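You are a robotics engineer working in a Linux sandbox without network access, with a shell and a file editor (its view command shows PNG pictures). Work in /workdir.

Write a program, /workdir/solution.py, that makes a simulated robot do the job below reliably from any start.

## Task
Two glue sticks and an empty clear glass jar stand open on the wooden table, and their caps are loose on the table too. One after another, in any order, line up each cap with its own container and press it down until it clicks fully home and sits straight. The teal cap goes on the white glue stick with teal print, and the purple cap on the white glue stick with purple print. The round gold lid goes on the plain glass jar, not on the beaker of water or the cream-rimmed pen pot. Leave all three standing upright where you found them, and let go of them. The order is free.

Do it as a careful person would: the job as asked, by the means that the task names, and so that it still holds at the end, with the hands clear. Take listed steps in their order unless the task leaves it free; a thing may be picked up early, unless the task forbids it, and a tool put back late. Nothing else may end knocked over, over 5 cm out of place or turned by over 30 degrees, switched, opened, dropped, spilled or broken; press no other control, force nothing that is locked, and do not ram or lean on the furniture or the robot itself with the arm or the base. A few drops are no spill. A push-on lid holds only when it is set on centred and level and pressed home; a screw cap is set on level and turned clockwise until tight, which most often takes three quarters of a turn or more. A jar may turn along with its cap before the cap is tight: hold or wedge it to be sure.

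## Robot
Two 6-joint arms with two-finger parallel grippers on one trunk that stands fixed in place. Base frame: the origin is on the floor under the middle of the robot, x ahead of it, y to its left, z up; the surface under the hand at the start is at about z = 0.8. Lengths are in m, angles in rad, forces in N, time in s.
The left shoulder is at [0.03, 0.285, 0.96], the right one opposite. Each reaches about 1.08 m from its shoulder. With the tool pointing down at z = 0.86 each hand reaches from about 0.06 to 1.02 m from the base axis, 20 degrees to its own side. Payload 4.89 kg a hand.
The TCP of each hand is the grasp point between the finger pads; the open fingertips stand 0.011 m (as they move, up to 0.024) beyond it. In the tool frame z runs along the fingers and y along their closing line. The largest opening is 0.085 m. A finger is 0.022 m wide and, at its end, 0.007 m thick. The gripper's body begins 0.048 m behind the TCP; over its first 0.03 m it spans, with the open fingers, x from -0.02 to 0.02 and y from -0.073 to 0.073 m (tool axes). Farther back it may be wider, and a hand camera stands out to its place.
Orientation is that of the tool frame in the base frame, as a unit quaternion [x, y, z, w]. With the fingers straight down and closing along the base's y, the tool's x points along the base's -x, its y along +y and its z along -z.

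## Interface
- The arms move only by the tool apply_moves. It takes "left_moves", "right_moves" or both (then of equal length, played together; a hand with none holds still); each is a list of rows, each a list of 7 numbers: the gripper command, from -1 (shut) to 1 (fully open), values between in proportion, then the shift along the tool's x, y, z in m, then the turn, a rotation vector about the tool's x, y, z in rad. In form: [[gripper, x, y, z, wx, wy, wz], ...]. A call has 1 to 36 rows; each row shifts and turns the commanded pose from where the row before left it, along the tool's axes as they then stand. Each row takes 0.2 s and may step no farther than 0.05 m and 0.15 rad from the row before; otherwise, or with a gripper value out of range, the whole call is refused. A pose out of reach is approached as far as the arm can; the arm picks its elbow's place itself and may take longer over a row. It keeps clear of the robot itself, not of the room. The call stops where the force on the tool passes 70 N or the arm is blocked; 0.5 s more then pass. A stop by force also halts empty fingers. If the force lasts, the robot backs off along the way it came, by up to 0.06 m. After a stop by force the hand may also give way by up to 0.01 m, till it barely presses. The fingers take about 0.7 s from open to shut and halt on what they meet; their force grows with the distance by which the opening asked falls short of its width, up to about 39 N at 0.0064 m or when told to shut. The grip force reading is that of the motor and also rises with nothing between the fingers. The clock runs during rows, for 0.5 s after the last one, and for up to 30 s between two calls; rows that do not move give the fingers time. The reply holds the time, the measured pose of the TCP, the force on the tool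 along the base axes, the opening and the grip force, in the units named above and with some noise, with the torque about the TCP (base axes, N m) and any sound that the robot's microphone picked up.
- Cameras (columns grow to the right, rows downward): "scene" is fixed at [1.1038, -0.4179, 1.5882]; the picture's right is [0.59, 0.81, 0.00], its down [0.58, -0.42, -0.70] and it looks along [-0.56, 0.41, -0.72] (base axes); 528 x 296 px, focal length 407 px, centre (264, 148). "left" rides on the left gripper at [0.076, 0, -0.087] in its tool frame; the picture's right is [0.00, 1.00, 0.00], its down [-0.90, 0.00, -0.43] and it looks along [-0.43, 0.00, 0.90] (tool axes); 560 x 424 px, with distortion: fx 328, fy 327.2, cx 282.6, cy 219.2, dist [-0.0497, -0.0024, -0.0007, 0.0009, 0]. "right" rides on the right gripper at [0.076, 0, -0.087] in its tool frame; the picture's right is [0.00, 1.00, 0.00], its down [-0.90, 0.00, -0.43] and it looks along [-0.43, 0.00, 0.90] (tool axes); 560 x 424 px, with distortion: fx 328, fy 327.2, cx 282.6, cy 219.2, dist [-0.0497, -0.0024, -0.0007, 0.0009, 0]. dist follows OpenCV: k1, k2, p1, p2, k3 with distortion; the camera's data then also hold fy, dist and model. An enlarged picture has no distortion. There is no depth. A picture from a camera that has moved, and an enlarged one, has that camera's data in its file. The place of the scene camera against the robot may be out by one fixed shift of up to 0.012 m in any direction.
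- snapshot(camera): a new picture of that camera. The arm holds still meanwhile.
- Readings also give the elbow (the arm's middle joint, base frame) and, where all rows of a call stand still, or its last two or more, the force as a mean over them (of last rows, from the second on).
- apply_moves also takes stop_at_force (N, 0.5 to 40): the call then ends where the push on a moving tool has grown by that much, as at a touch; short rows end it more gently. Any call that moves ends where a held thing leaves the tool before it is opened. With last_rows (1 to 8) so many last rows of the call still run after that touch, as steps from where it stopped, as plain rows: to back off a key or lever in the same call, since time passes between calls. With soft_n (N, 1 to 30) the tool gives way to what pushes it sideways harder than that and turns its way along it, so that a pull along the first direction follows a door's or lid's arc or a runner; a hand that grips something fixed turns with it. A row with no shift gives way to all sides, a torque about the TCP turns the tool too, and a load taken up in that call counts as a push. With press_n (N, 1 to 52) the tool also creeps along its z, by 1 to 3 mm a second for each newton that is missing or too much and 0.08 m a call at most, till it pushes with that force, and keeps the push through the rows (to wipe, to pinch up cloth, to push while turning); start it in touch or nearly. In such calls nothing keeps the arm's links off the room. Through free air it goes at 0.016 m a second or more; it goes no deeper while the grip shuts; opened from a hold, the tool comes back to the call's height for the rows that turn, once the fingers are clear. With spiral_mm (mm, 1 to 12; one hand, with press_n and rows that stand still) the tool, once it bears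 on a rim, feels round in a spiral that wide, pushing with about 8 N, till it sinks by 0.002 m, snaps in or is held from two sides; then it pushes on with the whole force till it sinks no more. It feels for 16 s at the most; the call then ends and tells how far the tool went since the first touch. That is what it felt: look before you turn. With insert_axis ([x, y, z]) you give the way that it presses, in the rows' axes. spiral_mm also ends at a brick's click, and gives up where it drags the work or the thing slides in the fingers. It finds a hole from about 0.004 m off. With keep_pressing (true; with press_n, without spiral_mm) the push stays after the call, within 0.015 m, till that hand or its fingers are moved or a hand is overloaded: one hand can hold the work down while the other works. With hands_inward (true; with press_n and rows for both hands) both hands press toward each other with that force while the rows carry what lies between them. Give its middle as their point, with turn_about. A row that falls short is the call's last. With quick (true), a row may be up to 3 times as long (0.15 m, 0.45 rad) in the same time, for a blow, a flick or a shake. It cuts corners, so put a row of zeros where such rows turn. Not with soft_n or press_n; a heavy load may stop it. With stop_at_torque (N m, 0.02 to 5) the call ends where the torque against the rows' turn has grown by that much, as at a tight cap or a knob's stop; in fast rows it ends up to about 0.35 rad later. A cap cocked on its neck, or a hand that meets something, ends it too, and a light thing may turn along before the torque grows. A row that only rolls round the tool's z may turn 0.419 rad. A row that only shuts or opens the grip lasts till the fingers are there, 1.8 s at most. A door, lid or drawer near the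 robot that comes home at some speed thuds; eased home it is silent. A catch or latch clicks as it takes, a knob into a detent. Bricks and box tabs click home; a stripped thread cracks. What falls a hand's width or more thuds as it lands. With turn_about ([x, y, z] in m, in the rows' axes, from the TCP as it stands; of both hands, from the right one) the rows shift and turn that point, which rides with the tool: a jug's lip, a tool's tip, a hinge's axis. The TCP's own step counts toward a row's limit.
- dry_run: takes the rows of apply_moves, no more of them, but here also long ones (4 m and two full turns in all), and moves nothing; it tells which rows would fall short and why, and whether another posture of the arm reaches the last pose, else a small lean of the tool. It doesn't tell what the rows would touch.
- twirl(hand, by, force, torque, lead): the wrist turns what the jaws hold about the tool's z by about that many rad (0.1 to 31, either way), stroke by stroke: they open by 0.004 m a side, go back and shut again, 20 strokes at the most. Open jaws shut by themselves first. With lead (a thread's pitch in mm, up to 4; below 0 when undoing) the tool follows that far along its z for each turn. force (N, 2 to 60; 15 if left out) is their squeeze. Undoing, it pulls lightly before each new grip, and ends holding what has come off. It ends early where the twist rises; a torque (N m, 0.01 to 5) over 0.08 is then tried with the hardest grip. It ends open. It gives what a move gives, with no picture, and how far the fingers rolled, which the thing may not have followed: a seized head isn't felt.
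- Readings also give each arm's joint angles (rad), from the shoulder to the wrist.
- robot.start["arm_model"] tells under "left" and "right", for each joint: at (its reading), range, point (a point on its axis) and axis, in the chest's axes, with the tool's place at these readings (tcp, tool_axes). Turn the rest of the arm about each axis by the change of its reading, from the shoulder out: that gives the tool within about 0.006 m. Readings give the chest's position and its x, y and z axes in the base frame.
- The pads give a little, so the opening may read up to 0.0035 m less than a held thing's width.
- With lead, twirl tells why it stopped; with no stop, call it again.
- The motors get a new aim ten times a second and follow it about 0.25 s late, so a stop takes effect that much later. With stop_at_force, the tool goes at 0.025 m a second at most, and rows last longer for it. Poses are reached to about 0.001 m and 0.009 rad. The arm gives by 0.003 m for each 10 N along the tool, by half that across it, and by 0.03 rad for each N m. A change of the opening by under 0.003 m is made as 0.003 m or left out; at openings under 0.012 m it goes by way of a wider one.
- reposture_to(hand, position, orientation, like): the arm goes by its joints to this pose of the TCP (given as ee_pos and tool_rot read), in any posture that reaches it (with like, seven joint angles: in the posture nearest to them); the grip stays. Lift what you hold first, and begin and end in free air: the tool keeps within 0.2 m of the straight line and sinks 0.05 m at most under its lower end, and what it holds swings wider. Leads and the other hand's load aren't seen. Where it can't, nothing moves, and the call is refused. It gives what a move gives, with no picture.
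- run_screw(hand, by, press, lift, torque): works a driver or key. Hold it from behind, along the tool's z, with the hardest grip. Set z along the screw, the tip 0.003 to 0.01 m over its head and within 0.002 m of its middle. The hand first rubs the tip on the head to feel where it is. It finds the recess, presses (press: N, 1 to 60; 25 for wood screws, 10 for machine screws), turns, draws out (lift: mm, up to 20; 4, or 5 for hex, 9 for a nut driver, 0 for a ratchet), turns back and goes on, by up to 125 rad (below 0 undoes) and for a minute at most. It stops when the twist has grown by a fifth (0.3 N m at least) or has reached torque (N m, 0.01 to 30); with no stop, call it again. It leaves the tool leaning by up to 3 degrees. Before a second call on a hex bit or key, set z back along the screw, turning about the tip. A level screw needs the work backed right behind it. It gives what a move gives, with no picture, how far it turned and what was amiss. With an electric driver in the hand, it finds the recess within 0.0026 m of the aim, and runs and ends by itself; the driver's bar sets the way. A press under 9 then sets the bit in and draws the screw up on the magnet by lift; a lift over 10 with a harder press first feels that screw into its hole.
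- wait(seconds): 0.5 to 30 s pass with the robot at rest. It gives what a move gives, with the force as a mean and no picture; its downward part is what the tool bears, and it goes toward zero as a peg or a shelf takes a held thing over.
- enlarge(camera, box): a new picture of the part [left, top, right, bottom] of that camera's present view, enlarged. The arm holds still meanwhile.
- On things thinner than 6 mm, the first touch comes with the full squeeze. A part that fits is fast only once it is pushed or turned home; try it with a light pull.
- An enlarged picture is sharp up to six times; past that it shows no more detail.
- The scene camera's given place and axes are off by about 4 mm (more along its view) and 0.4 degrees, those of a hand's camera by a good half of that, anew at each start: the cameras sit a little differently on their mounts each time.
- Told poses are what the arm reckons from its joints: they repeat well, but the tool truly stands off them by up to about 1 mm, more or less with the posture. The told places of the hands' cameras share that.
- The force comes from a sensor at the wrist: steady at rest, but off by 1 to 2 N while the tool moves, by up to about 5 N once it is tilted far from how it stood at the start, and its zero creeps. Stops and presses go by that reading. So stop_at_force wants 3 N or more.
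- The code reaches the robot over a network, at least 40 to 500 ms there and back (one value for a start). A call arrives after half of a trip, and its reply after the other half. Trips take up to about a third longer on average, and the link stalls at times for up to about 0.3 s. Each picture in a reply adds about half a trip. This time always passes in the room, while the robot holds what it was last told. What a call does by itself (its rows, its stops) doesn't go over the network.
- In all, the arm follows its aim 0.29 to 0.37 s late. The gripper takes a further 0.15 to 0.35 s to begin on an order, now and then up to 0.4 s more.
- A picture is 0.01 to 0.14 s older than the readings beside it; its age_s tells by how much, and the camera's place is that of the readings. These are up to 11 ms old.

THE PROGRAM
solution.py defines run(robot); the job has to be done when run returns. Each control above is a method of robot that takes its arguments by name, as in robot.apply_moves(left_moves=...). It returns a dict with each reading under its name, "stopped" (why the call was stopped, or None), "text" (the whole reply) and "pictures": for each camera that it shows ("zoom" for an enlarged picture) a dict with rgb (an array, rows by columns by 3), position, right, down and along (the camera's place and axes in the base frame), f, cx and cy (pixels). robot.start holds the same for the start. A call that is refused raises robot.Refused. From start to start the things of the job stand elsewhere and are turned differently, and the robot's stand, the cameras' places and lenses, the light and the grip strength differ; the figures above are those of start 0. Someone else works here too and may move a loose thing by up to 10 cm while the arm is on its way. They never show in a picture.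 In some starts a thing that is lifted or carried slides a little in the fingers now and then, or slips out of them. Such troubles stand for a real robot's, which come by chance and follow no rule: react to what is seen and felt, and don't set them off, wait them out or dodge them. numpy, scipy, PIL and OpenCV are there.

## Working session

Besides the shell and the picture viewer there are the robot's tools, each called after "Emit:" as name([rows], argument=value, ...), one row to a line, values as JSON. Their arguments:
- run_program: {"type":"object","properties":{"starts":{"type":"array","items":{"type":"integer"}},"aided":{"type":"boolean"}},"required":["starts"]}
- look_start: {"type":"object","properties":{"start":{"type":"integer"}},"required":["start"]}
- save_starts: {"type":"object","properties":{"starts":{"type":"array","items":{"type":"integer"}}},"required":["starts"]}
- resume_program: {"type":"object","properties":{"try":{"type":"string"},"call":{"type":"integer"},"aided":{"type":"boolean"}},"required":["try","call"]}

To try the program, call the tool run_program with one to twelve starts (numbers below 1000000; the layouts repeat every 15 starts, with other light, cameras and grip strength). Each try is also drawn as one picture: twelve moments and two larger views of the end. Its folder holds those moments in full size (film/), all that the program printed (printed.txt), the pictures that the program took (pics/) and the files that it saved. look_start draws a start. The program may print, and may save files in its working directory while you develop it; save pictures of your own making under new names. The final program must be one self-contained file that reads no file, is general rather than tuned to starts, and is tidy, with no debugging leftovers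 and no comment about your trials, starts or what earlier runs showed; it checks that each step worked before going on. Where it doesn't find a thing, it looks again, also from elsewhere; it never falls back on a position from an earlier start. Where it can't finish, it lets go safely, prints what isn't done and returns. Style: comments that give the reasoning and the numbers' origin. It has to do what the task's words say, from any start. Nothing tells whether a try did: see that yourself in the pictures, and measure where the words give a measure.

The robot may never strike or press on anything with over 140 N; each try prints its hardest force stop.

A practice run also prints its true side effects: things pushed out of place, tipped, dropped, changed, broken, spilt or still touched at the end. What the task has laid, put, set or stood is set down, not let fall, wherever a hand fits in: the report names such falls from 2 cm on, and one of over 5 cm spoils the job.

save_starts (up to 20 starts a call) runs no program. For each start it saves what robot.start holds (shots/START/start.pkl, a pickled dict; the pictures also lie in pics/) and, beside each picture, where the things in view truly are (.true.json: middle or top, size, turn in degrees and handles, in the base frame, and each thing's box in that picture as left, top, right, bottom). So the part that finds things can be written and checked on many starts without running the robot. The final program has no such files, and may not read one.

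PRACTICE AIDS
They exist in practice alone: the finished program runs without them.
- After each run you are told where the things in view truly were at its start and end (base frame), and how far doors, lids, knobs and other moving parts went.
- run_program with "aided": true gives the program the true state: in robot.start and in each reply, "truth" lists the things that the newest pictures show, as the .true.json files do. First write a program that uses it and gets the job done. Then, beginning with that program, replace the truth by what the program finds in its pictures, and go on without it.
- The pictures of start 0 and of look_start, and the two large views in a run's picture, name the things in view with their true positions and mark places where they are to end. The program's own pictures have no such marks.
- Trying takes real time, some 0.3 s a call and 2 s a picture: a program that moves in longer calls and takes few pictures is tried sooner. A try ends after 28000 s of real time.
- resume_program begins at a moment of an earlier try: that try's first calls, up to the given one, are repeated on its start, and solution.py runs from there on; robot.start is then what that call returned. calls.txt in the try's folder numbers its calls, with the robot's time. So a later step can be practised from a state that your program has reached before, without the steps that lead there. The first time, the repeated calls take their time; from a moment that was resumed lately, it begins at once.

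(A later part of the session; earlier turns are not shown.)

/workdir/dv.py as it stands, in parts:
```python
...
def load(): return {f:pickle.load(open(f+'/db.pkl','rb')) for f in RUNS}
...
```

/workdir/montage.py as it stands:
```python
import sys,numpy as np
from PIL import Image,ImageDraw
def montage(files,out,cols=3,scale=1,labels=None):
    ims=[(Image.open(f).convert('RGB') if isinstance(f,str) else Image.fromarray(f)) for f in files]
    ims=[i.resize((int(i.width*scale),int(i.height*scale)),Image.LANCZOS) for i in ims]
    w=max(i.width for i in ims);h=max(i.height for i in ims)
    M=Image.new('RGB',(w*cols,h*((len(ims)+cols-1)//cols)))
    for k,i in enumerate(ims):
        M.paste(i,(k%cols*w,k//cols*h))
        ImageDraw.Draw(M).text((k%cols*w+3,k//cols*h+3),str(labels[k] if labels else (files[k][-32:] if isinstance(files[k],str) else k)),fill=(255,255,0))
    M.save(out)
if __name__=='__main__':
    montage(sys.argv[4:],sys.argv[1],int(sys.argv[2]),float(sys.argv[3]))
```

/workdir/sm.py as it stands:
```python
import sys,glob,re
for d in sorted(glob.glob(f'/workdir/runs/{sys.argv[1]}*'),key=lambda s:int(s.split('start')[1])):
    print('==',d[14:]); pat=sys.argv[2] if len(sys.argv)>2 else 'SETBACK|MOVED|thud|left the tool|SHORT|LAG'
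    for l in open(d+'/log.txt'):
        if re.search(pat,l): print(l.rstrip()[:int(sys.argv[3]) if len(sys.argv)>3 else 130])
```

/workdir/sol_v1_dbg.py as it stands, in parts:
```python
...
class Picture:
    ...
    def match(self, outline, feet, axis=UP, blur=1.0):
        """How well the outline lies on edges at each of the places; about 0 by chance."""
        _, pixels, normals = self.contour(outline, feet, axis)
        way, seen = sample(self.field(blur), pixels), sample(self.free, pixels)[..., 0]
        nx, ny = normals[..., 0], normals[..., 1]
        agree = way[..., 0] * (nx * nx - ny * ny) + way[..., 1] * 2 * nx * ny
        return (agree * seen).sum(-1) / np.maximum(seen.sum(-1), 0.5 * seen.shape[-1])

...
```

```bash
cd /workdir && cat src/d_job.py
```

```text
# ----------------------------------------------------------------------------- the job

class Job:
    def __init__(self, robot):
        self.arms = [Arm(robot, 'left'), Arm(robot, 'right')]
        # The jar comes first: once it is shut, no cap can fall into it.
        self.containers = [
            Thing('jar', JAR, 'gold', cover=Thing('gold lid', LID, 'gold')),
            Thing('teal glue stick', STICK, 'teal', cover=Thing('teal cap', CAP, 'teal')),
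            Thing('purple glue stick', STICK, 'purple', cover=Thing('purple cap', CAP, 'purple'))]
        self.things = [t for c in self.containers for t in (c, c.cover)]
        self.surveys = 0

    def use(self, arm):
        """Parks the other arm."""
        for other in self.arms:
            if other is not arm:
                other.travel(other.parked)

    def nearest_first(self, *spots):
        return sorted(self.arms, key=lambda arm: max(length((s - arm.base) * FLAT) for s in spots))

    # Finding things

    def survey(self):
        """Looks over all that the arms can reach and finds the things that are missing."""
        yaw = (0.0, 0.6, -0.6)[self.surveys % 3]     # from another side each time
        self.surveys += 1
        pictures = []
        for arm, ys in zip(self.arms, ((-0.04, 0.2), (-0.28,))):
            self.use(arm)
            for x, y in grid((0.35, 0.55, 0.75), ys).reshape(-1, 2):
                poses = (Pose([x, y, SURVEY], yaw, lean) for lean in (0.0, 0.2))
                pose = next(filter(arm.reaches, poses), None)
                if pose:
                    arm.travel(pose)
                    pictures.append(arm.camera.wide())
        xs, ys = np.arange(0.2, 1.1, 0.004), np.arange(-0.65, 0.55, 0.004)
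        for thing in self.things:
            if thing.foot is None:
                for foot in likely_places(pictures, thing, xs, ys):
                    if self.inspect(self.nearest_first(foot)[0], thing, foot, 0.018, 1):
                        break

    def sight(self, arm, thing, guess, doubt):
        """Measures a thing that should stand within doubt of guess; False if it doesn't."""
        kind, camera = thing.kind, arm.camera
        guess = guess * FLAT + UP * camera.table
        room = hull(kind, guess, margin=doubt)
        if thing.cover:
            room = np.r_[room, hull(thing.cover.kind, guess + UP * kind.ledge)]
        picture = camera.close(room)
        feet = guess + grid(around(doubt, 0.001), around(doubt, 0.001), [0])
        slack = 0.004 * np.eye(3)
        fit = picture.search(kind.covered if thing.cover else kind.outline, feet, [UP], slack)
        dbg(' sight', arm.name, thing.name, _LOG['n'], round(fit.quality, 2), mm(fit.foot))  #DBG
        if not fit.good or abs(fit.foot[2] - camera.table) > 0.01:
            return False
        if kind is STICK:     # told apart by the ring at the shoulder
            marks = picture.contour(outline_mm(('near', 60.3, 11.2, 0, 20)), fit.foot, UP)[0][4:-4]
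        else:
            marks = fit.foot + ring(0.6 * kind.radius, kind.height)
        if kind is not JAR and not picture.shows(thing.tint, marks):
            return False
        if thing.cover:
            thing.seat = None if arm.hold else self.seat(picture, thing, fit.foot)
            if not thing.seat:
                fit = picture.fit(kind.outline, fit.foot, UP, slack)
        thing.foot = camera.learn(thing, fit, picture)
        return True

    def seat(self, picture, container, foot):
        """How the cover sits on the container, its foot taken from home; None if it's off."""
        kind, cover = container.kind, container.cover
        if not picture.shows(cover.tint, foot + ring(0.5 * kind.radius, kind.height)):
            return None
        feet = foot + np.outer(np.arange(kind.home - 0.002, kind.height + 0.002, 0.001), UP)
        # A cap is kept upright by the neck inside it; a lid can lie cocked.
        cockable = cover.kind is LID
        fit = picture.search(cover.kind.crown, feet, [UP, *unit(ring(0.12, 1, 8 * cockable))],
                             0.003 * np.eye(3), 0.05 * np.eye(3)[:2 * cockable])
        # Its distance is less sure than its direction: take it where the line of sight
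        # meets the container's axis.
        ray = fit.foot + UP * 0.8 * cover.kind.height - picture.eye
        off = fit.foot - foot - UP * kind.home
        fit.foot = off - ray * (off @ (ray * FLAT)) / (ray @ (ray * FLAT))
        dbg('   seat', _LOG['n'], round(fit.quality, 2), mm(fit.foot), mm(fit.axis[:2], 0))  #DBG
        return fit if fit.good else None

    def inspect(self, arm, thing, guess, doubt, views):
        """Measures a thing from that many sides; a third side stands in for a hidden one."""
        self.use(arm)
        misses = 0
        for swing in (-0.7, 0.7, 0.0, -0.35, 0.35):
            pose = arm.camera.viewpoint(guess + UP * thing.kind.height / 2, swing, LOOK)
            if pose is None:
                continue
            arm.travel(pose)
            if self.sight(arm, thing, guess, doubt):
                guess, doubt, views = thing.foot, 0.012, views - 1
            else:
                misses += 1
            if views == 0 or misses == 2:
                break
        return views == 0

    def locate(self, arm, thing, views=2):
        """Measures a thing where it was last seen, or else looks for it around there."""
        last = thing.foot
        if self.inspect(arm, thing, last, 0.012, views):
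            return
        dbg('MOVED?', thing.name)  #DBG
        pictures = []
        for swing in (0.8, 0.0, -0.8):
            pose = arm.camera.viewpoint(last, swing, SURVEY, 0.12 if arm.hold else 0.35)
            if pose:
                arm.travel(pose)
                pictures.append(arm.camera.wide())
        xs, ys = (c + around(0.16, 0.004) for c in last[:2])
        for foot in likely_places(pictures, thing, xs, ys):
            if self.inspect(arm, thing, foot, 0.018, views):
                return
        thing.foot = None
        raise Setback(f'the {thing.name} is not near where it was')

    # Choosing poses

    def clearance(self, pose, opening, own):
        """Least distance from the hand to the things that it is not working on."""
        points = np.concatenate([
            grid(*(np.linspace(a, b, 2 + int((b - a) / 0.015)) for a, b in box)).reshape(-1, 3)
            for box in hand_boxes(opening)]) @ pose.R.T + pose.p
        least = points[:, 2].min() - TABLE + 0.01     # the table is known better than they are
        for thing in self.things:
            if thing not in own and thing.foot is not None:
                kind = thing.kind
                top = TABLE + (kind.home + thing.cover.kind.height if thing.seat else kind.height)
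                beside = np.linalg.norm((points - thing.foot) * FLAT, axis=1) - kind.radius
                least = min(least, np.maximum(beside, points[:, 2] - top).min())
        return least

    def stance(self, arm, point, spot, lean, opening, own, sidle=0.0):
        """A pose that puts a point of the tool on a spot, turned to where there is room.

        It must be within reach, as must the way straight up from it. None if there is none.
        """
        options = []
        for swing in around(1.5, 0.25):
            pose = Pose.placing(point, spot, arm.bearing(spot) + swing, lean)
            room = min(self.clearance(pose.shifted(-s * pose.heading), opening, own)
                       for s in {0.0, sidle})
            if room > 0.005:
                options.append((0.004 * abs(swing) - min(room, 0.025), pose))
        for _, pose in sorted(options, key=lambda option: option[0]):
            if arm.reaches(pose.raised(CARRY)) and arm.reaches(pose):
                return pose
        return None

    def gripping(self, arm, cover, foot, lean, own):
        kind = cover.kind
        pads = UP * (fingertip(2 * kind.radius) - kind.inset)
        return self.stance(arm, pads, foot + UP * kind.grip, lean, kind.opening, own, kind.sidle)

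    def plan(self, container):
        """The arm and the grasp with which the cover can be both taken and put on.

        Leaning the hand adds up to 0.13 m of reach; the least lean that serves is taken.
        """
        cover = container.cover
        seated = container.foot + UP * container.kind.home
        for lean in np.arange(0, 0.8, 0.12):
            for arm in self.nearest_first(cover.foot, container.foot):
                grasp = self.gripping(arm, cover, cover.foot, lean, [cover])
                if grasp and self.gripping(arm, cover, seated, lean, [cover, container]):
                    dbg('plan', arm.name, 'lean', round(lean, 2), 'swing', round(grasp.yaw - arm.bearing(cover.foot), 2))  #DBG
                    return arm, grasp
        raise Setback(f'no arm can bring the {cover.name} to the {container.name}')

    # Handling

    def pick(self, arm, cover, grasp):
        kind, planned = cover.kind, cover.foot
        back = -kind.sidle * grasp.heading
        arm.fingers(kind.opening)
        arm.travel(grasp.shifted(back).raised(CARRY))
        # A last look from just above, as it may have been moved while the arm came.
        arm.feel_to(grasp.shifted(back + UP * 0.045))
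        if not self.sight(arm, cover, planned, 0.006):
            raise Setback(f'the {cover.name} has been moved')
        grasp = grasp.shifted(cover.foot - planned)
        arm.feel_to(grasp.shifted(back))
        if kind.sidle:
            arm.feel_to(grasp)
        arm.fingers(0.0)
        dbg('grip', arm.read('width'), arm.read('grip_force'), mm(arm.p - grasp.p))  #DBG
        if not arm.grips(cover):
            raise Setback(f'the fingers missed the {cover.name}')
        arm.hold = Hold(cover, (cover.foot - arm.p) @ arm.R * [1, 0, 1], UP @ arm.R)
        self.gauge(arm)
        arm.go(arm.aim.raised(CARRY))

    def gauge(self, arm):
        """Measures the cover in the fingers, where it can slide and turn between the pads."""
        hold, R = arm.hold, arm.R
        kind = hold.thing.kind
        foot, axis = arm.carried()
        for doubt in (0.003, 0.012):
            picture = arm.camera.close(hull(kind, foot, axis, doubt), own_load=True)
            feet = foot + grid(around(doubt, 0.001), around(0.001, 0.001), around(doubt, 0.001)) @ R.T
            axes = [turn(R[:, 1] * angle) @ axis for angle in around(30 * doubt, 0.09)]
            fit = picture.search(kind.outline, feet, axes, 0.003 * np.eye(3), [0.1 * R[:, 1]])
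            dbg(' gauge', _LOG['n'], round(fit.quality, 2), 'tilt', mm(fit.axis @ R - hold.axis + (0 if hold.axis_bias is None else hold.axis_bias), 0), arm.read('width'))  #DBG
            if fit.quality > 0.3:
                break
        else:
            raise Setback(f'the {hold.thing.name} sits badly in the fingers')
        # The dark pads bias the tilt by up to 0.03 rad. The first picture, with the cover
        # still upright on the table, tells by how much; 0.025 rad of change is no noise.
        if hold.axis_bias is None:
            hold.axis_bias = hold.axis - fit.axis @ R
        if length(fit.axis @ R + hold.axis_bias - hold.axis) > 0.025:
            hold.axis = unit(fit.axis @ R + hold.axis_bias)
        axis = R @ hold.axis
        foot = fit.foot + (fit.axis - axis) * kind.height / 2
        foot = (picture.fit(kind.outline, foot, axis, 0.003 * np.eye(3)).foot - arm.p) @ R
        dbg('    slid', mm(foot - hold.foot), 'foot', mm(foot), 'z', mm((arm.p + R @ foot)[2] - arm.camera.table))  #DBG
        hold.foot = foot

    def holding_at(self, arm, foot, own):
        """The pose that holds the cover upright with its foot there."""
        hold, kind = arm.hold, arm.hold.thing.kind
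        lean = np.arctan2(-hold.axis[0], -hold.axis[2])
        pose = self.stance(arm, hold.foot, foot, lean, kind.opening, own, kind.sidle)
        if pose is None:
            raise Setback(f'the {hold.thing.name} cannot be set down in this grip')
        return pose

    def hover(self, arm, container):
        """Holds the cover 6 mm over the container, with both measured from there."""
        kind, camera = container.kind, arm.camera
        for _ in range(3):
            pose = self.holding_at(arm, container.foot + UP * kind.home, [container, container.cover])
            if length((pose.p - arm.p) * FLAT) > 0.01:
                arm.travel(pose.raised(CARRY))
                self.gauge(arm)
            for _ in range(3):
                hold = arm.hold
                lean = np.arctan2(-hold.axis[0], -hold.axis[2])
                spot = container.foot + UP * (kind.height + 0.006)
                arm.feel_to(Pose.placing(hold.foot, spot + UP * 0.003, pose.yaw, lean))
                arm.nudge(-UP * 0.003)     # a last short step takes up the joints' slack
                picture = camera.close(hull(kind, container.foot, margin=0.005))
                feet = container.foot + grid(around(0.005, 0.001), around(0.005, 0.001), [0])
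                fit = picture.search(kind.covered, feet, [UP], np.diag([0.003, 0.003, 0.0004]))
                dbg(' under', _LOG['n'], round(fit.quality, 2), mm(fit.foot - container.foot), 'lean', round(lean, 3))  #DBG
                if not fit.good:
                    break
                container.foot = fit.foot * FLAT + UP * camera.table
                self.gauge(arm)
                if length(arm.carried()[1] - UP) < 0.02:
                    return
            self.locate(arm, container)
        raise Setback(f'the {container.cover.name} cannot be lined up')

    def set_on(self, arm, container):
        """Puts the held cover on the container as far as its catch, and lets go.

        The arm follows steps of 2 mm and more to 0.1 mm, better than its readings tell, so
        the way down is reckoned from the pictures alone.
        """
        kind = container.kind
        # A cap has some 0.3 mm of play on its neck. If it comes to rest on the neck's edge,
        # it is lifted and tried a little aside.
        for radius in (0.0005, 0.0008, 0.0011):
            self.hover(arm, container)
            level = arm.aim.shifted(container.foot - arm.carried()[0])    # foot on foot
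            clear = kind.height + 0.003
            for offset in [np.zeros(3), *ring(radius, 0, 6)]:
                arm.move(level.shifted(offset + UP * clear))
                arm.lower(level.shifted(offset + UP * (kind.home - 0.003)))
                reached = arm.aim.p[2] - level.p[2]
                dbg('  rests', mm(reached, 1), mm(offset @ turn([0, 0, level.yaw]), 1), arm.read('wrist_force'))  #DBG
                if reached < kind.ledge - 0.0055:
                    return self.release(arm)
                clear = reached + 0.003
            arm.move(level.shifted(UP * (kind.height + 0.008)))
        raise Setback(f'the {container.cover.name} does not go on')

    def release(self, arm):
        """Opens and leaves the way the hand came; jaws at a lid's sides would lift it."""
        kind, arm.hold = arm.hold.thing.kind, None
        arm.fingers(kind.opening)
        if kind.sidle:
            arm.move(arm.aim.shifted(-kind.sidle * arm.aim.heading), step=0.004)
        arm.move(arm.aim.shifted(UP * 0.04), step=0.008)
        arm.travel(arm.aim.raised(CARRY))

    def press(self, arm, container):
        """Presses on the cover's middle with shut fingers, harder until it clicks."""
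        kind, cover = container.kind, container.cover
        top = UP * (kind.home + cover.kind.height)
        for lean in np.arange(0, 0.8, 0.12):
            # A leaning hand touches with the lower edge of its fingertips.
            tip = np.array([0.011 * (lean > 0), 0, fingertip(0.0)])
            pose = self.stance(arm, tip, container.foot + top, lean, 0.0, [container, cover])
            if pose:
                break
        else:
            raise Setback(f'the {container.name} is out of reach')
        arm.fingers(0.0)
        arm.travel(pose.raised(CARRY))
        if not self.sight(arm, container, container.foot, 0.006) or not container.seat:
            raise Setback(f'the {container.name} has been moved')
        spot = container.foot + top

        def astray():
            return (spot - arm.p - arm.R @ tip) * FLAT

        clear = UP * (max(0.0, container.seat.foot[2]) + 0.005)
        arm.feel_to(Pose.placing(tip, spot + clear, pose.yaw, lean))
        unloaded, clicks = arm.push, arm.clicks
        # The arm gives 0.3 to 0.6 mm per N, so a step of 2.5 mm adds 8 N at most. Catches
        # take up to 45 N; the robot stops by itself at 70 N.
        for _ in range(25):
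            going = arm.nudge(0.6 * astray() - UP * 0.0025)
            dbg('    press', mm(arm.p + arm.R @ tip - spot), arm.read('wrist_force'))  #DBG
            if not going or arm.clicks > clicks or arm.push - unloaded > 52:
                break
        for _ in range(12):     # ease off along the same line, so as not to tip it
            if arm.push - unloaded < 2:
                break
            arm.nudge(0.6 * astray() + UP * 0.004)
        arm.move(arm.aim.shifted(UP * 0.015), step=0.005)
        arm.travel(arm.aim.raised(CARRY))
        arm.fingers(OPEN)
        return arm.clicks > clicks

    def shut(self, container):
        """Brings one container from whatever state it is in to shut, and checks that."""
        cover = container.cover
        if container.foot is None or (cover.foot is None and not container.seat):
            self.survey()
        if container.foot is None or (cover.foot is None and not container.seat):
            raise Setback(f'the {container.name} or its cover is not to be seen')
        arm = self.nearest_first(container.foot)[0] if container.seat else self.plan(container)[0]
        self.locate(arm, container)
        if not container.seat:
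            self.locate(arm, cover)
            other, grasp = self.plan(container)
            if other is not arm:
                arm = other
                self.locate(arm, container)
                self.locate(arm, cover)
            self.pick(arm, cover, grasp)
            self.set_on(arm, container)
            cover.foot = None
        self.press(arm, container)
        self.locate(arm, container)
        if not container.seat:
            raise Setback(f'the {cover.name} is not on')

    def let_go(self):
        for arm in self.arms:
            if arm.hold:
                cover = arm.hold.thing
                pose = self.holding_at(arm, cover.foot, [cover])
                arm.travel(pose.raised(CARRY))
                arm.move(pose.shifted(-UP * 0.002), stop_at_force=4)
                self.release(arm)
            elif arm.aim.p[2] < CARRY - 0.002:
                arm.fingers(max(arm.opening, CAP.opening))
                arm.travel(arm.aim.raised(CARRY))
            arm.fingers(OPEN)

    def run(self):
        todo = list(self.containers)
        for _ in range(3):
            for container in list(todo):
                try:
                    self.shut(container)
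                    todo.remove(container)
                    print(f'The {container.name} is shut.')
                except Setback as setback:
                    print(f'Setback: {setback}.')
                    dbg('SETBACK', setback)  #DBG
                    self.let_go()
        for container in todo:
            print(f'Not done: the {container.cover.name} is not home on the {container.name}.')


def run(robot):
    Job(robot).run()
```

```bash
cd /workdir; grep -n -E "gauge|grip|SETBACK|plan" runs/018_start11/log.txt | cut -c1-150 | head -40; grep -n -E "gauge|grip|SETBACK|plan" runs/018_start14/log.txt | cut -c1-150 | head -30
```

```text
45:[63] plan left lean 0.12 swing 0.0
63:[83] plan left lean 0.12 swing 0.0
68:[99] grip 0.0847 39.2 [-0.99 -0.08  1.51]
69:[99]  gauge 12 0.48 tilt [ 3. -0. -0.] 0.0847
72:[105]  gauge 13 0.44 tilt [-3.  0.  0.] 0.0847
76:[110]  gauge 15 0.48 tilt [-2. -0.  0.] 0.0847
104:[157] plan right lean 0.0 swing -0.5
123:[178] plan right lean 0.0 swing -0.5
128:[195] grip 0.0253 38.9 [-0.48  1.7   2.16]
130:[195]  gauge 27 0.27 tilt [-19.   0.   0.] 0.0253
131:[195]  gauge 28 0.28 tilt [-6.  0. -0.] 0.0253
132:[195] SETBACK the teal cap sits badly in the fingers
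133:[215] plan right lean 0.0 swing 0.0
153:[230] plan right lean 0.0 swing 0.0
158:[245] grip 0.0253 38.9 [0.18 1.2  1.78]
160:[245]  gauge 34 0.47 tilt [-16.  -0.   0.] 0.0253
163:[248] SETBACK the purple cap left the fingers
164:[252] plan right lean 0.0 swing -0.5
185:[268] plan right lean 0.0 swing -0.5
190:[284] grip 0.0253 38.7 [-0.18 -0.22 -0.02]
191:[284]  gauge 40 0.24 tilt [-42.   0.   1.] 0.0253
192:[284]  gauge 41 0.25 tilt [-41.   0.   1.] 0.0253
193:[284] SETBACK the teal cap sits badly in the fingers
195:[304] plan right lean 0.0 swing 0.0
216:[318] plan right lean 0.0 swing 0.0
221:[335] grip 0.0243 38.7 [-0.24 -0.5   0.21]
222:[335]  gauge 47 0.48 tilt [-30.   0.   0.] 0.0243
225:[340]  gauge 48 0.5 tilt [-3.  0.  0.] 0.0243
229:[345]  gauge 50 0.48 tilt [-3. -0.  0.] 0.0243
263:[397] plan right lean 0.0 swing -0.5
282:[413] plan right lean 0.0 swing -0.5
287:[430] grip 0.0249 39.1 [-1.11 -0.17  0.67]
289:[430]  gauge 62 0.02 tilt [110.  -0.   6.] 0.0249
290:[430]  gauge 63 0.03 tilt [369.  -0.  70.] 0.0249
291:[430] SETBACK the teal cap sits badly in the fingers
45:[60] plan left lean 0.0 swing 0.0
63:[79] plan left lean 0.0 swing 0.0
68:[94] grip 0.0848 26.4 [-0.62 -0.2   0.43]
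70:[94]  gauge 12 0.43 tilt [6. 0. 0.] 0.0848
73:[101]  gauge 13 0.44 tilt [-1.  0. -0.] 0.0848
77:[105]  gauge 15 0.45 tilt [-1. -0. -0.] 0.0848
104:[146] plan right lean 0.0 swing -1.25
124:[166] plan right lean 0.0 swing -1.25
129:[183] grip 0.0249 26.0 [-1.07  0.35  0.24]
131:[183]  gauge 27 0.24 tilt [-12.  -0.   0.] 0.0249
132:[183]  gauge 28 0.25 tilt [-15.   0.   0.] 0.0249
133:[183] SETBACK the teal cap sits badly in the fingers
135:[202] plan right lean 0.0 swing 0.0
155:[216] plan right lean 0.0 swing 0.0
160:[231] grip 0.0252 26.1 [-0.44 -0.26  0.65]
162:[231]  gauge 34 0.49 tilt [-11.  -0.   0.] 0.0252
165:[237]  gauge 35 0.51 tilt [ 1.  0. -0.] 0.0252
169:[241]  gauge 37 0.5 tilt [ 0.  0. -0.] 0.0252
201:[286] plan right lean 0.0 swing -1.25
220:[301] plan right lean 0.0 swing -1.25
225:[319] grip 0.0249 25.2 [0.15 0.52 0.53]
227:[319]  gauge 49 0.26 tilt [-57.   0.   2.] 0.0249
228:[319]  gauge 50 0.26 tilt [-78.  -0.   3.] 0.0249
229:[319] SETBACK the teal cap sits badly in the fingers
231:[337] plan right lean 0.0 swing -1.25
250:[352] plan right lean 0.0 swing -1.25
255:[369] grip 0.0249 25.9 [-0.2   0.28  0.49]
257:[369]  gauge 56 0.25 tilt [-50.  -0.   1.] 0.0249
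258:[369]  gauge 57 0.26 tilt [-17.  -0.   0.] 0.0249
259:[369] SETBACK the teal cap sits badly in the fingers
```

```bash
cd /workdir && python3 montage.py v/m.png 2 1 runs/018_start11/fit027.jpg runs/018_start14/fit027.jpg runs/018_start12/fit027.jpg runs/018_start13/fit027.jpg && echo ok
```

```text
ok
```

View /workdir/v/m.png

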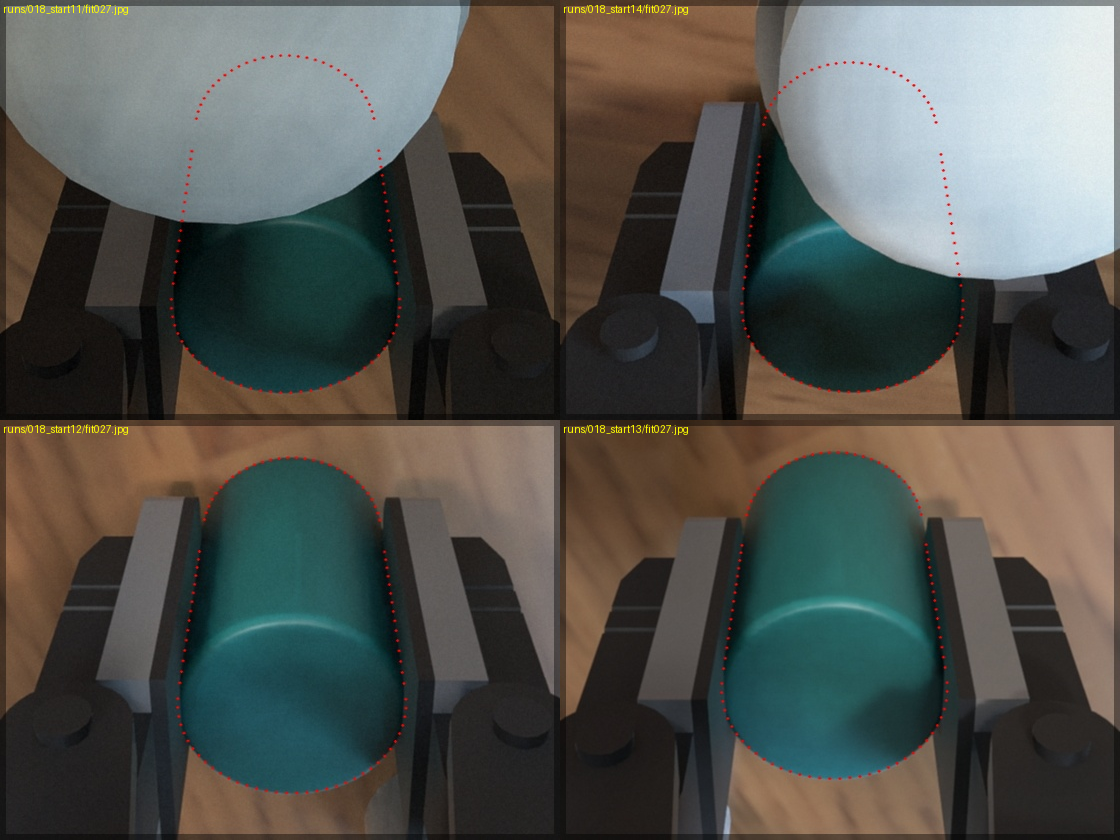

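```bash
cd /workdir && grep -n -B6 -A22 "left the fingers" runs/018_start7/log.txt | cut -c1-200 | head -70; grep -n -i -B3 -A6 "left the tool\|thud" runs/018_start7/calls.txt | cut -c1-200 | head -40; ls runs/018_start7/pics | tail -30 | tr '\n' ' '; python3 - <<'E'
import pickle,glob,numpy as np
s=pickle.load(open(sorted(glob.glob('/workdir/shots/*/start.pkl'))[0],'rb'))
print(np.round(s['arm_model']['right']['range'],2)); print(np.round(s['arm_model']['right']['point'],3), np.round(s['arm_model']['right']['axis'],2), s['arm_model']['right']['tcp'])
E
```

```text
192-[300] grip 0.0248 36.2 [-0.65  1.48 -0.91]
193-[300]       TRUTH glue stick cap (0.572, -0.175, 0.818) 0
194-[300]  gauge 42 0.43 tilt [-35.   0.   1.] 0.0248
195-[300]     slid [-0.01  0.09  0.02] foot [ 0.08  0.09 30.83] z 0.04
196-[305]   HEARD thud
197-[305]   STOP stopped in row 9 (right hand): the held thing left the tool; the commanded pose is now the measured one F [-0.3  0.6  0.2]
198:[305] SETBACK the purple cap left the fingers
199-[308] plan right lean 0.0 swing -0.75
200-[311]       TRUTH glue stick cap (0.711, -0.257, 0.813) 90
201-[311]  sight right purple glue stick 43 0.55 [ 603.29 -348.37  801.17]
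202-[311]    green purple -0.73
203-[311]    green purple 0.0
204-[311]    learn purple glue stick False [-0.09  0.11  0.38] 0.2
205-[311]    mount [ 3.3 -2.1 -2.8 -2.1  0.8  0.2] 799.74 foot [ 603.76 -348.66    0.05]
206-[315]  sight right purple glue stick 44 0.42 [ 603.81 -348.9   800.02]
207-[315]    green purple -0.66
208-[315]    green purple -0.0
209-[315]    learn purple glue stick False [ 0.1  -0.17 -0.04] 0.4
210-[315]    mount [ 3.3 -2.1 -2.9 -2.1  0.8  0.3] 799.79 foot [ 603.81 -348.69    0.03]
211-[319]  sight right purple cap 45 0.05 [ 591.44 -267.71  799.64]
212-[323]  sight right purple cap 46 0.07 [ 578.57 -269.37  793.26]
213-[323] MOVED? purple cap
214-[332] places purple cap [(0.703, -0.261, 0.77)]
215-[334]  sight right purple cap 47 0.17 [ 705.09 -258.97  799.24]
216-[338]  sight right purple cap 48 0.16 [ 710.93 -254.95  797.99]
217-[338] SETBACK the purple cap is not near where it was
218-[374] places gold lid [(0.98, 0.106, 0.28), (0.916, 0.018, 0.28), (0.936, 0.082, 0.27)]
219-[383]  sight left gold lid 49 0.04 [969.99 117.27 799.41]
220-[387]  sight left gold lid 50 0.08 [979.44 116.54 801.83]
218_right.json 218_right.png 220_right.json 220_right.png 222_right.json 222_right.png 226_zoom.json 226_zoom.png 228_zoom.json 228_zoom.png 230_zoom.json 230_zoom.png 232_zoom.json 232_zoom.png 235_zoom.json 235_zoom.png 237_zoom.json 237_zoom.png 241_zoom.json 241_zoom.png 243_zoom.json 243_zoom.png 248_zoom.json 248_zoom.png 250_zoom.json 250_zoom.png 254_zoom.json 254_zoom.png 257_zoom.json 257_zoom.png [[-2.97  2.97]
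 [-1.66  1.95]
 [ 0.    0.  ]
 [ 0.03  2.86]
 [-1.15  4.76]
 [-2.97  2.97]
 [-3.05  3.05]]
[[ 0.06  -0.42   0.   ]
 [ 0.087 -0.285  0.   ]
 [ 0.087 -0.285  0.   ]
 [ 0.051 -0.411  0.425]
 [ 0.432 -0.487  0.374]
 [ 0.457 -0.362  0.374]
 [ 0.555 -0.382  0.274]] [[ 0.    0.    1.  ]
 [ 0.19  0.98  0.  ]
 [ 0.    0.    0.  ]
 [ 0.19  0.98  0.  ]
 [-0.19 -0.98  0.  ]
 [-0.98  0.19 -0.  ]
 [ 0.    0.   -1.  ]] [0.5557, -0.3812, 0.1321]
```

```bash
cd /workdir && sed -n 140,175p runs/018_start7/calls.txt | cut -c1-140; python3 montage.py v/m.png 2 1 runs/018_start7/fit047.jpg runs/018_start7/fit048.jpg
```

```text
140 288.9 s apply_moves
141 294.2 s apply_moves
142 294.5 s enlarge
143 297.9 s apply_moves
144 300.1 s apply_moves
145 300.3 s enlarge
146 303.0 s apply_moves
147 305.4 s apply_moves
148 307.5 s apply_moves
149 310.7 s apply_moves
150 310.9 s enlarge
151 314.9 s apply_moves
152 315.1 s enlarge
153 318.8 s apply_moves
154 319.1 s enlarge
155 323.0 s apply_moves
156 323.2 s enlarge
157 325.4 s apply_moves
158 325.6 s snapshot
159 328.5 s apply_moves
160 328.7 s snapshot
161 331.5 s apply_moves
162 331.8 s snapshot
163 334.3 s apply_moves
164 334.6 s enlarge
165 338.5 s apply_moves
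166 338.8 s enlarge
167 342.5 s apply_moves
168 346.6 s apply_moves
169 346.9 s snapshot
170 349.6 s apply_moves
171 349.8 s snapshot
172 352.9 s apply_moves
173 353.1 s snapshot
174 355.8 s apply_moves
175 356.0 s snapshot
```

View /workdir/v/m.png

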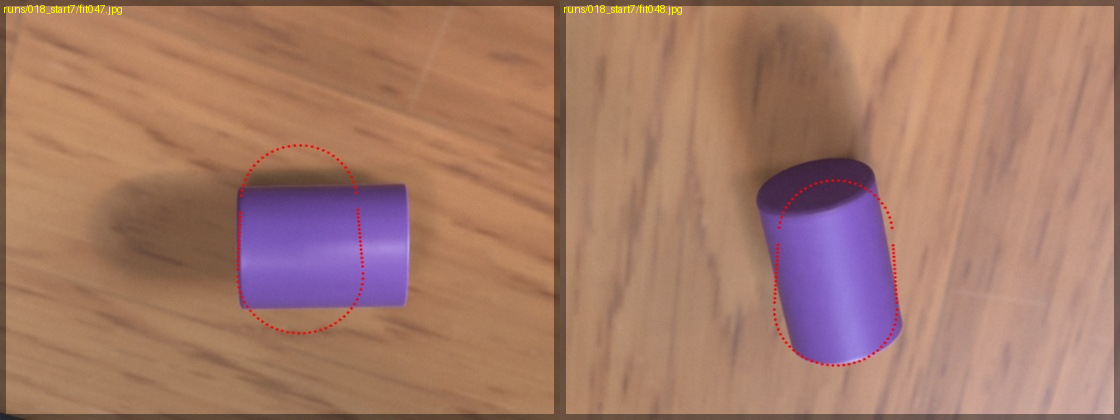

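```bash
cd /workdir && python3 - <<'E'
import cv2,numpy as np
a=cv2.imread('runs/018_start7/pics/166_zoom.png'); b=cv2.imread('runs/018_start7/pics/164_zoom.png')
a=a[140:390,170:370]; b=b[140:390,220:420]
g=lambda x:(255*(x/255.)**0.6).astype(np.uint8)
cv2.imwrite('v/m.png',cv2.resize(np.hstack([g(a),g(b)]),None,fx=2.5,fy=2.5,interpolation=cv2.INTER_CUBIC))
E
```

```text
[ WARN:0@0.006] global loadsave.cpp:275 findDecoder imread_('runs/018_start7/pics/166_zoom.png'): can't open/read file: check file path/integrity
[ WARN:0@0.006] global loadsave.cpp:275 findDecoder imread_('runs/018_start7/pics/164_zoom.png'): can't open/read file: check file path/integrity
Traceback (most recent call last):
  File "<stdin>", line 3, in <module>
TypeError: 'NoneType' object is not subscriptable
```

View /workdir/v/m.png

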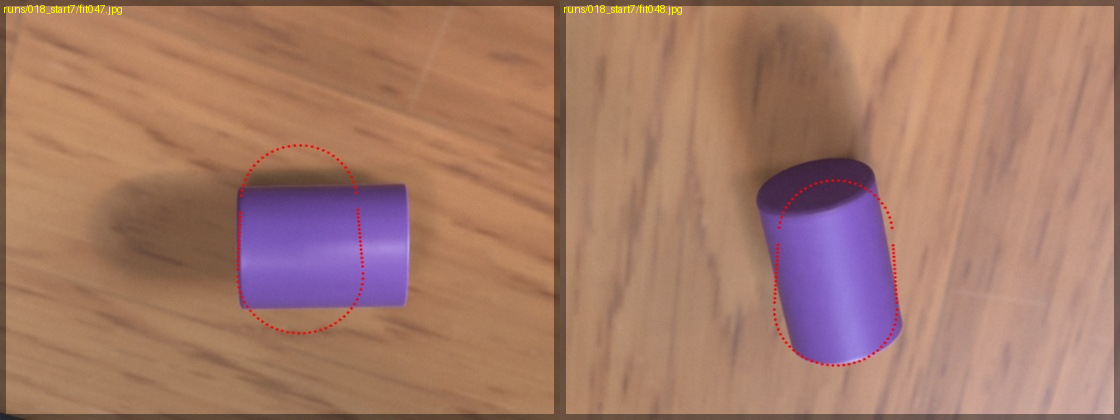

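```bash
cd /workdir && ls runs/018_start7/pics | grep png | tr '\n' ' ' | cut -c1-900; python3 - <<'E'
import cv2,numpy as np
a=cv2.imread('runs/018_start7/fit048.jpg'); b=cv2.imread('runs/018_start7/fit047.jpg')
a=a[140:390,170:370]; b=b[140:390,220:420]
g=lambda x:(255*(x/255.)**0.6).astype(np.uint8)
cv2.imwrite('v/m.png',cv2.resize(np.hstack([g(a),g(b)]),None,fx=2.5,fy=2.5,interpolation=cv2.INTER_CUBIC))
E
```

```text
000_left.png 000_right.png 000_scene.png 004_left.png 006_left.png 009_left.png 011_left.png 014_left.png 016_left.png 020_right.png 023_right.png 025_right.png 029_zoom.png 032_zoom.png 036_zoom.png 039_zoom.png 042_zoom.png 044_zoom.png 048_zoom.png 051_zoom.png 053_zoom.png 056_zoom.png 060_zoom.png 065_zoom.png 069_zoom.png 073_zoom.png 074_zoom.png 085_zoom.png 100_zoom.png 102_zoom.png 107_zoom.png 110_zoom.png 112_zoom.png 114_zoom.png 119_zoom.png 123_zoom.png 126_zoom.png 130_zoom.png 131_zoom.png 140_zoom.png 158_zoom.png 161_zoom.png 163_zoom.png 165_zoom.png 167_zoom.png 170_zoom.png 174_zoom.png 178_zoom.png 183_zoom.png 185_zoom.png 188_zoom.png 190_zoom.png 192_right.png 194_right.png 196_right.png 198_zoom.png 201_zoom.png 204_left.png 206_left.png 208_left.png 210_left.png 213_left.png 215_left.png 218_right.png 220_right.png 222_right.png 226_zoom.png 228_zoom.png 230_z
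```

View /workdir/v/m.png

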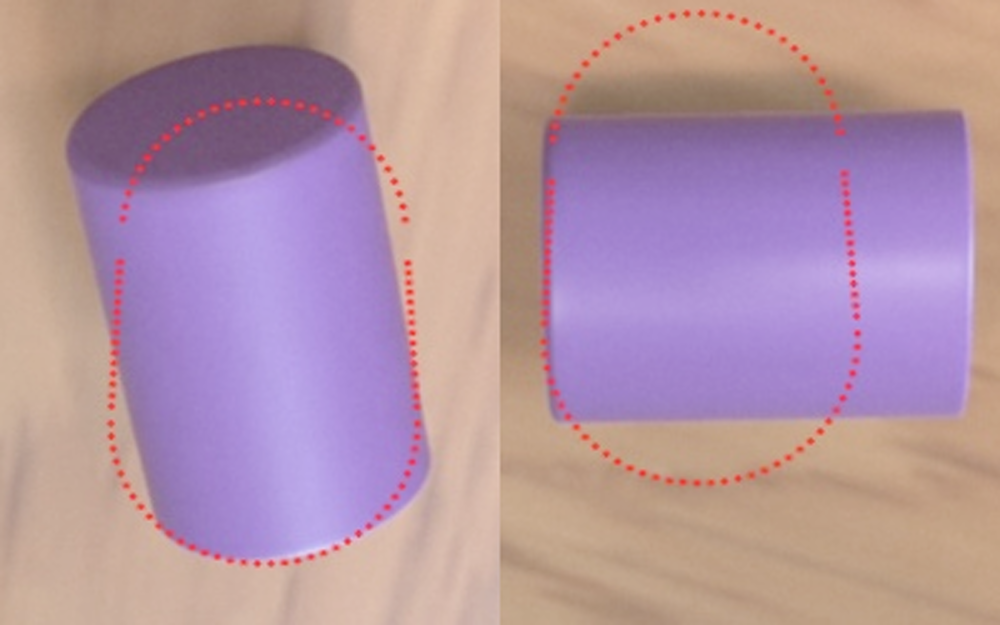

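```bash
cd /workdir && awk '/grip 0.08/{p=1} p{print} /press/{if(p) exit}' runs/018_start6/log.txt | cut -c1-170 | grep -v "STOP" | head -60; python3 sm.py 018 'rests' 80 | head -70
```

```text
[114] grip 0.0847 40.9 [ 0.05 -0.35  2.83]
[114]       TRUTH lid (0.963, 0.196, 0.813) 0
[114]  gauge 12 0.49 tilt [ 2.  0. -0.] 0.0847
[114]     slid [-2.52 -0.32  0.47] foot [ 2.81 -0.32 26.31] z 0.11
[119]       TRUTH lid (0.826, 0.115, 0.964) 0
[119]  gauge 13 0.47 tilt [ 1. -0. -0.] 0.0847
[119]     slid [ 0.19  0.22 -0.28] foot [ 3.   -0.1  26.03] z 151.32
[124]       TRUTH lid (0.826, 0.115, 0.926) 0
[124]  under 14 0.47 [-0.18 -0.06  0.05] lean 0.247
[124]  gauge 15 0.47 tilt [ 1. -0. -0.] 0.0847
[124]     slid [-0.1  -0.11  0.16] foot [ 2.9  -0.21 26.19] z 113.39
[131]   rests 99.1 [0. 0. 0.] [-0.7  0.2  2.2]
[134]   rests 99.0 [0.5 0.2 0. ] [-1.2 -0.7  1.3]
[138]   rests 99.3 [0.1 0.5 0. ] [-1.   0.2  0.8]
[141]   rests 99.1 [-0.4  0.3  0. ] [-0.9 -0.1  1.3]
[145]   rests 99.2 [-0.5 -0.2  0. ] [-0.6  0.4  0.9]
[149]   rests 98.9 [-0.1 -0.5  0. ] [-0.9  0.9  0.9]
[152]   rests 98.9 [ 0.4 -0.3  0. ] [-0.5  0.6  0.2]
[157]       TRUTH button jar (0.827, 0.114, 0.852) 0
[157]       TRUTH lid (0.828, 0.114, 0.922) 0
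[157]  under 16 0.46 [ 0.95 -1.08  0.03] lean 0.247
[157]  gauge 17 0.48 tilt [-2. -0.  0.] 0.0847
[157]     slid [-0.26  0.12 -0.01] foot [ 2.65 -0.08 26.18] z 109.88
[163]   rests 95.5 [0. 0. 0.] [-1.1  0.3  2.2]
[175]       TRUTH lid (0.827, 0.114, 0.908) 0
[175]  sight left jar 18 0.5 [827.65 113.41 799.64]
[175]    green gold 0.22
[175]    seat 19 0.56 [-0.01 -0.03  0.08] [ 4. -0.]
[175]    learn jar False [ 0.52 -1.22 -0.21] 11.4
[175]    mount [-2.4  0.8  2.3 -0.9 -1.  -0.9] 798.03 foot [827.21 114.44   0.03]
[180]     press [ 0.37 -0.05  3.47] [-0.2  0.3 -0.1]
== 018_start3
[112]   rests 95.9 [0. 0. 0.] [ 0.  -0.5  0.8]
[198]   rests 63.5 [0. 0. 0.] [0.4 0.1 0.6]
[294]   rests 64.1 [0. 0. 0.] [-0.6  0.3  1. ]
== 018_start4
[106]   rests 95.8 [0. 0. 0.] [ 0.7 -1.2  1. ]
[191]   rests 61.9 [0. 0. 0.] [-0.5  0.2  0.2]
[277]   rests 63.5 [0. 0. 0.] [-0.2  0.7  1. ]
== 018_start5
[104]   rests 96.3 [0. 0. 0.] [-0.3 -0.4  1.4]
[187]   rests 63.1 [0. 0. 0.] [-1.  -0.2  2.1]
[267]   rests 62.4 [0. 0. 0.] [-1.1 -0.3  1.8]
== 018_start6
[131]   rests 99.1 [0. 0. 0.] [-0.7  0.2  2.2]
[134]   rests 99.0 [0.5 0.2 0. ] [-1.2 -0.7  1.3]
[138]   rests 99.3 [0.1 0.5 0. ] [-1.   0.2  0.8]
[141]   rests 99.1 [-0.4  0.3  0. ] [-0.9 -0.1  1.3]
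[145]   rests 99.2 [-0.5 -0.2  0. ] [-0.6  0.4  0.9]
[149]   rests 98.9 [-0.1 -0.5  0. ] [-0.9  0.9  0.9]
[152]   rests 98.9 [ 0.4 -0.3  0. ] [-0.5  0.6  0.2]
[163]   rests 95.5 [0. 0. 0.] [-1.1  0.3  2.2]
[261]   rests 62.0 [0. 0. 0.] [-0.4  0.   1. ]
[354]   rests 61.5 [0. 0. 0.] [-0.2 -0.3  0.8]
== 018_start7
[124]   rests 96.1 [0. 0. 0.] [-0.3 -0.1  3.4]
[224]   rests 64.0 [0. 0. 0.] [-0.5 -0.9  1.8]
== 018_start8
[105]   rests 96.1 [0. 0. 0.] [-0.3 -0.6  1.1]
[190]   rests 63.5 [0. 0. 0.] [ 0.2 -0.1  1.1]
[272]   rests 63.8 [0. 0. 0.] [ 0.3 -0.1  0.9]
== 018_start9
[116]   rests 94.1 [0. 0. 0.] [-0.2  0.4  1.4]
[202]   rests 62.4 [0. 0. 0.] [-0.5 -0.2  1.4]
[295]   rests 62.5 [0. 0. 0.] [ 0.  -0.1  1.2]
== 018_start10
[120]   rests 96.4 [0. 0. 0.] [0.2 0.3 0.7]
[217]   rests 61.9 [0. 0. 0.] [0.3 0.  1.5]
[310]   rests 63.1 [0. 0. 0.] [0.7 0.5 1. ]
== 018_start11
[116]   rests 95.6 [0. 0. 0.] [-0.2 -0.1  1.7]
[354]   rests 63.9 [0. 0. 0.] [-0.5  0.8  0.8]
== 018_start12
[113]   rests 96.4 [0. 0. 0.] [-0.3  0.   2. ]
[201]   rests 62.4 [0. 0. 0.] [-0.4  0.1  0.8]
[299]   rests 63.0 [0. 0. 0.] [0.9 0.  1.2]
== 018_start13
[109]   rests 95.7 [0. 0. 0.] [0.4 0.  0.9]
[197]   rests 63.9 [0. 0. 0.] [0.  0.7 0.8]
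[284]   rests 61.7 [0. 0. 0.] [-0.1  0.4  0.6]
== 018_start14
[111]   rests 96.1 [0. 0. 0.] [ 0.8 -0.1  0.5]
[249]   rests 63.8 [0. 0. 0.] [-0.1  0.5  0.3]
```

```bash
cd /workdir && ls shots | tr '\n' ' '; python3 - <<'E'
import re,json,glob,numpy as np
for s in range(3,15):
    tr=[]
    for f in glob.glob(f'shots/{s}/**/*.true.json',recursive=True):
        d=json.load(open(f)); d=d if isinstance(d,list) else d.get('things',d)
        for t in d:
            if any(w in t['name'] for w in('glue','lid','jar')) and 'centre' in t: tr.append((t['name'],np.array(t['centre'])))
    out=[]
    for l in open(f'runs/018_start{s}/log.txt'):
        m=re.match(r'\[(\d+)\]\s+TRUTH (.*) \((.*)\)',l)
        if m:
            p=np.array(eval(m[3]))
            if p[2]<0.86 and tr:
                d=min([np.linalg.norm(p-c) for n,c in tr if n==m[2]] or [9])
                if d>0.003: out.append((m[1],m[2],round(d,3)))
    print(s,len(tr),out[:6])
E
```

```text
0 1 10 11 12 13 14 2 3 4 5 6 7 8 9 3 15 [('17', 'lid', 9)]
4 15 [('16', 'lid', 9), ('91', 'lid', 9)]
5 18 []
6 15 [('18', 'lid', 9), ('114', 'lid', 9)]
7 15 [('18', 'lid', 9), ('107', 'lid', 9), ('311', 'glue stick cap', np.float64(0.16))]
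8 18 []
9 15 [('16', 'lid', 9), ('98', 'lid', 9)]
10 15 [('18', 'lid', 9), ('102', 'lid', 9)]
11 15 [('17', 'lid', 9), ('306', 'glue stick cap', np.float64(0.003)), ('430', 'glue stick cap', np.float64(0.003))]
12 15 [('17', 'lid', 9)]
13 18 []
14 18 []
```

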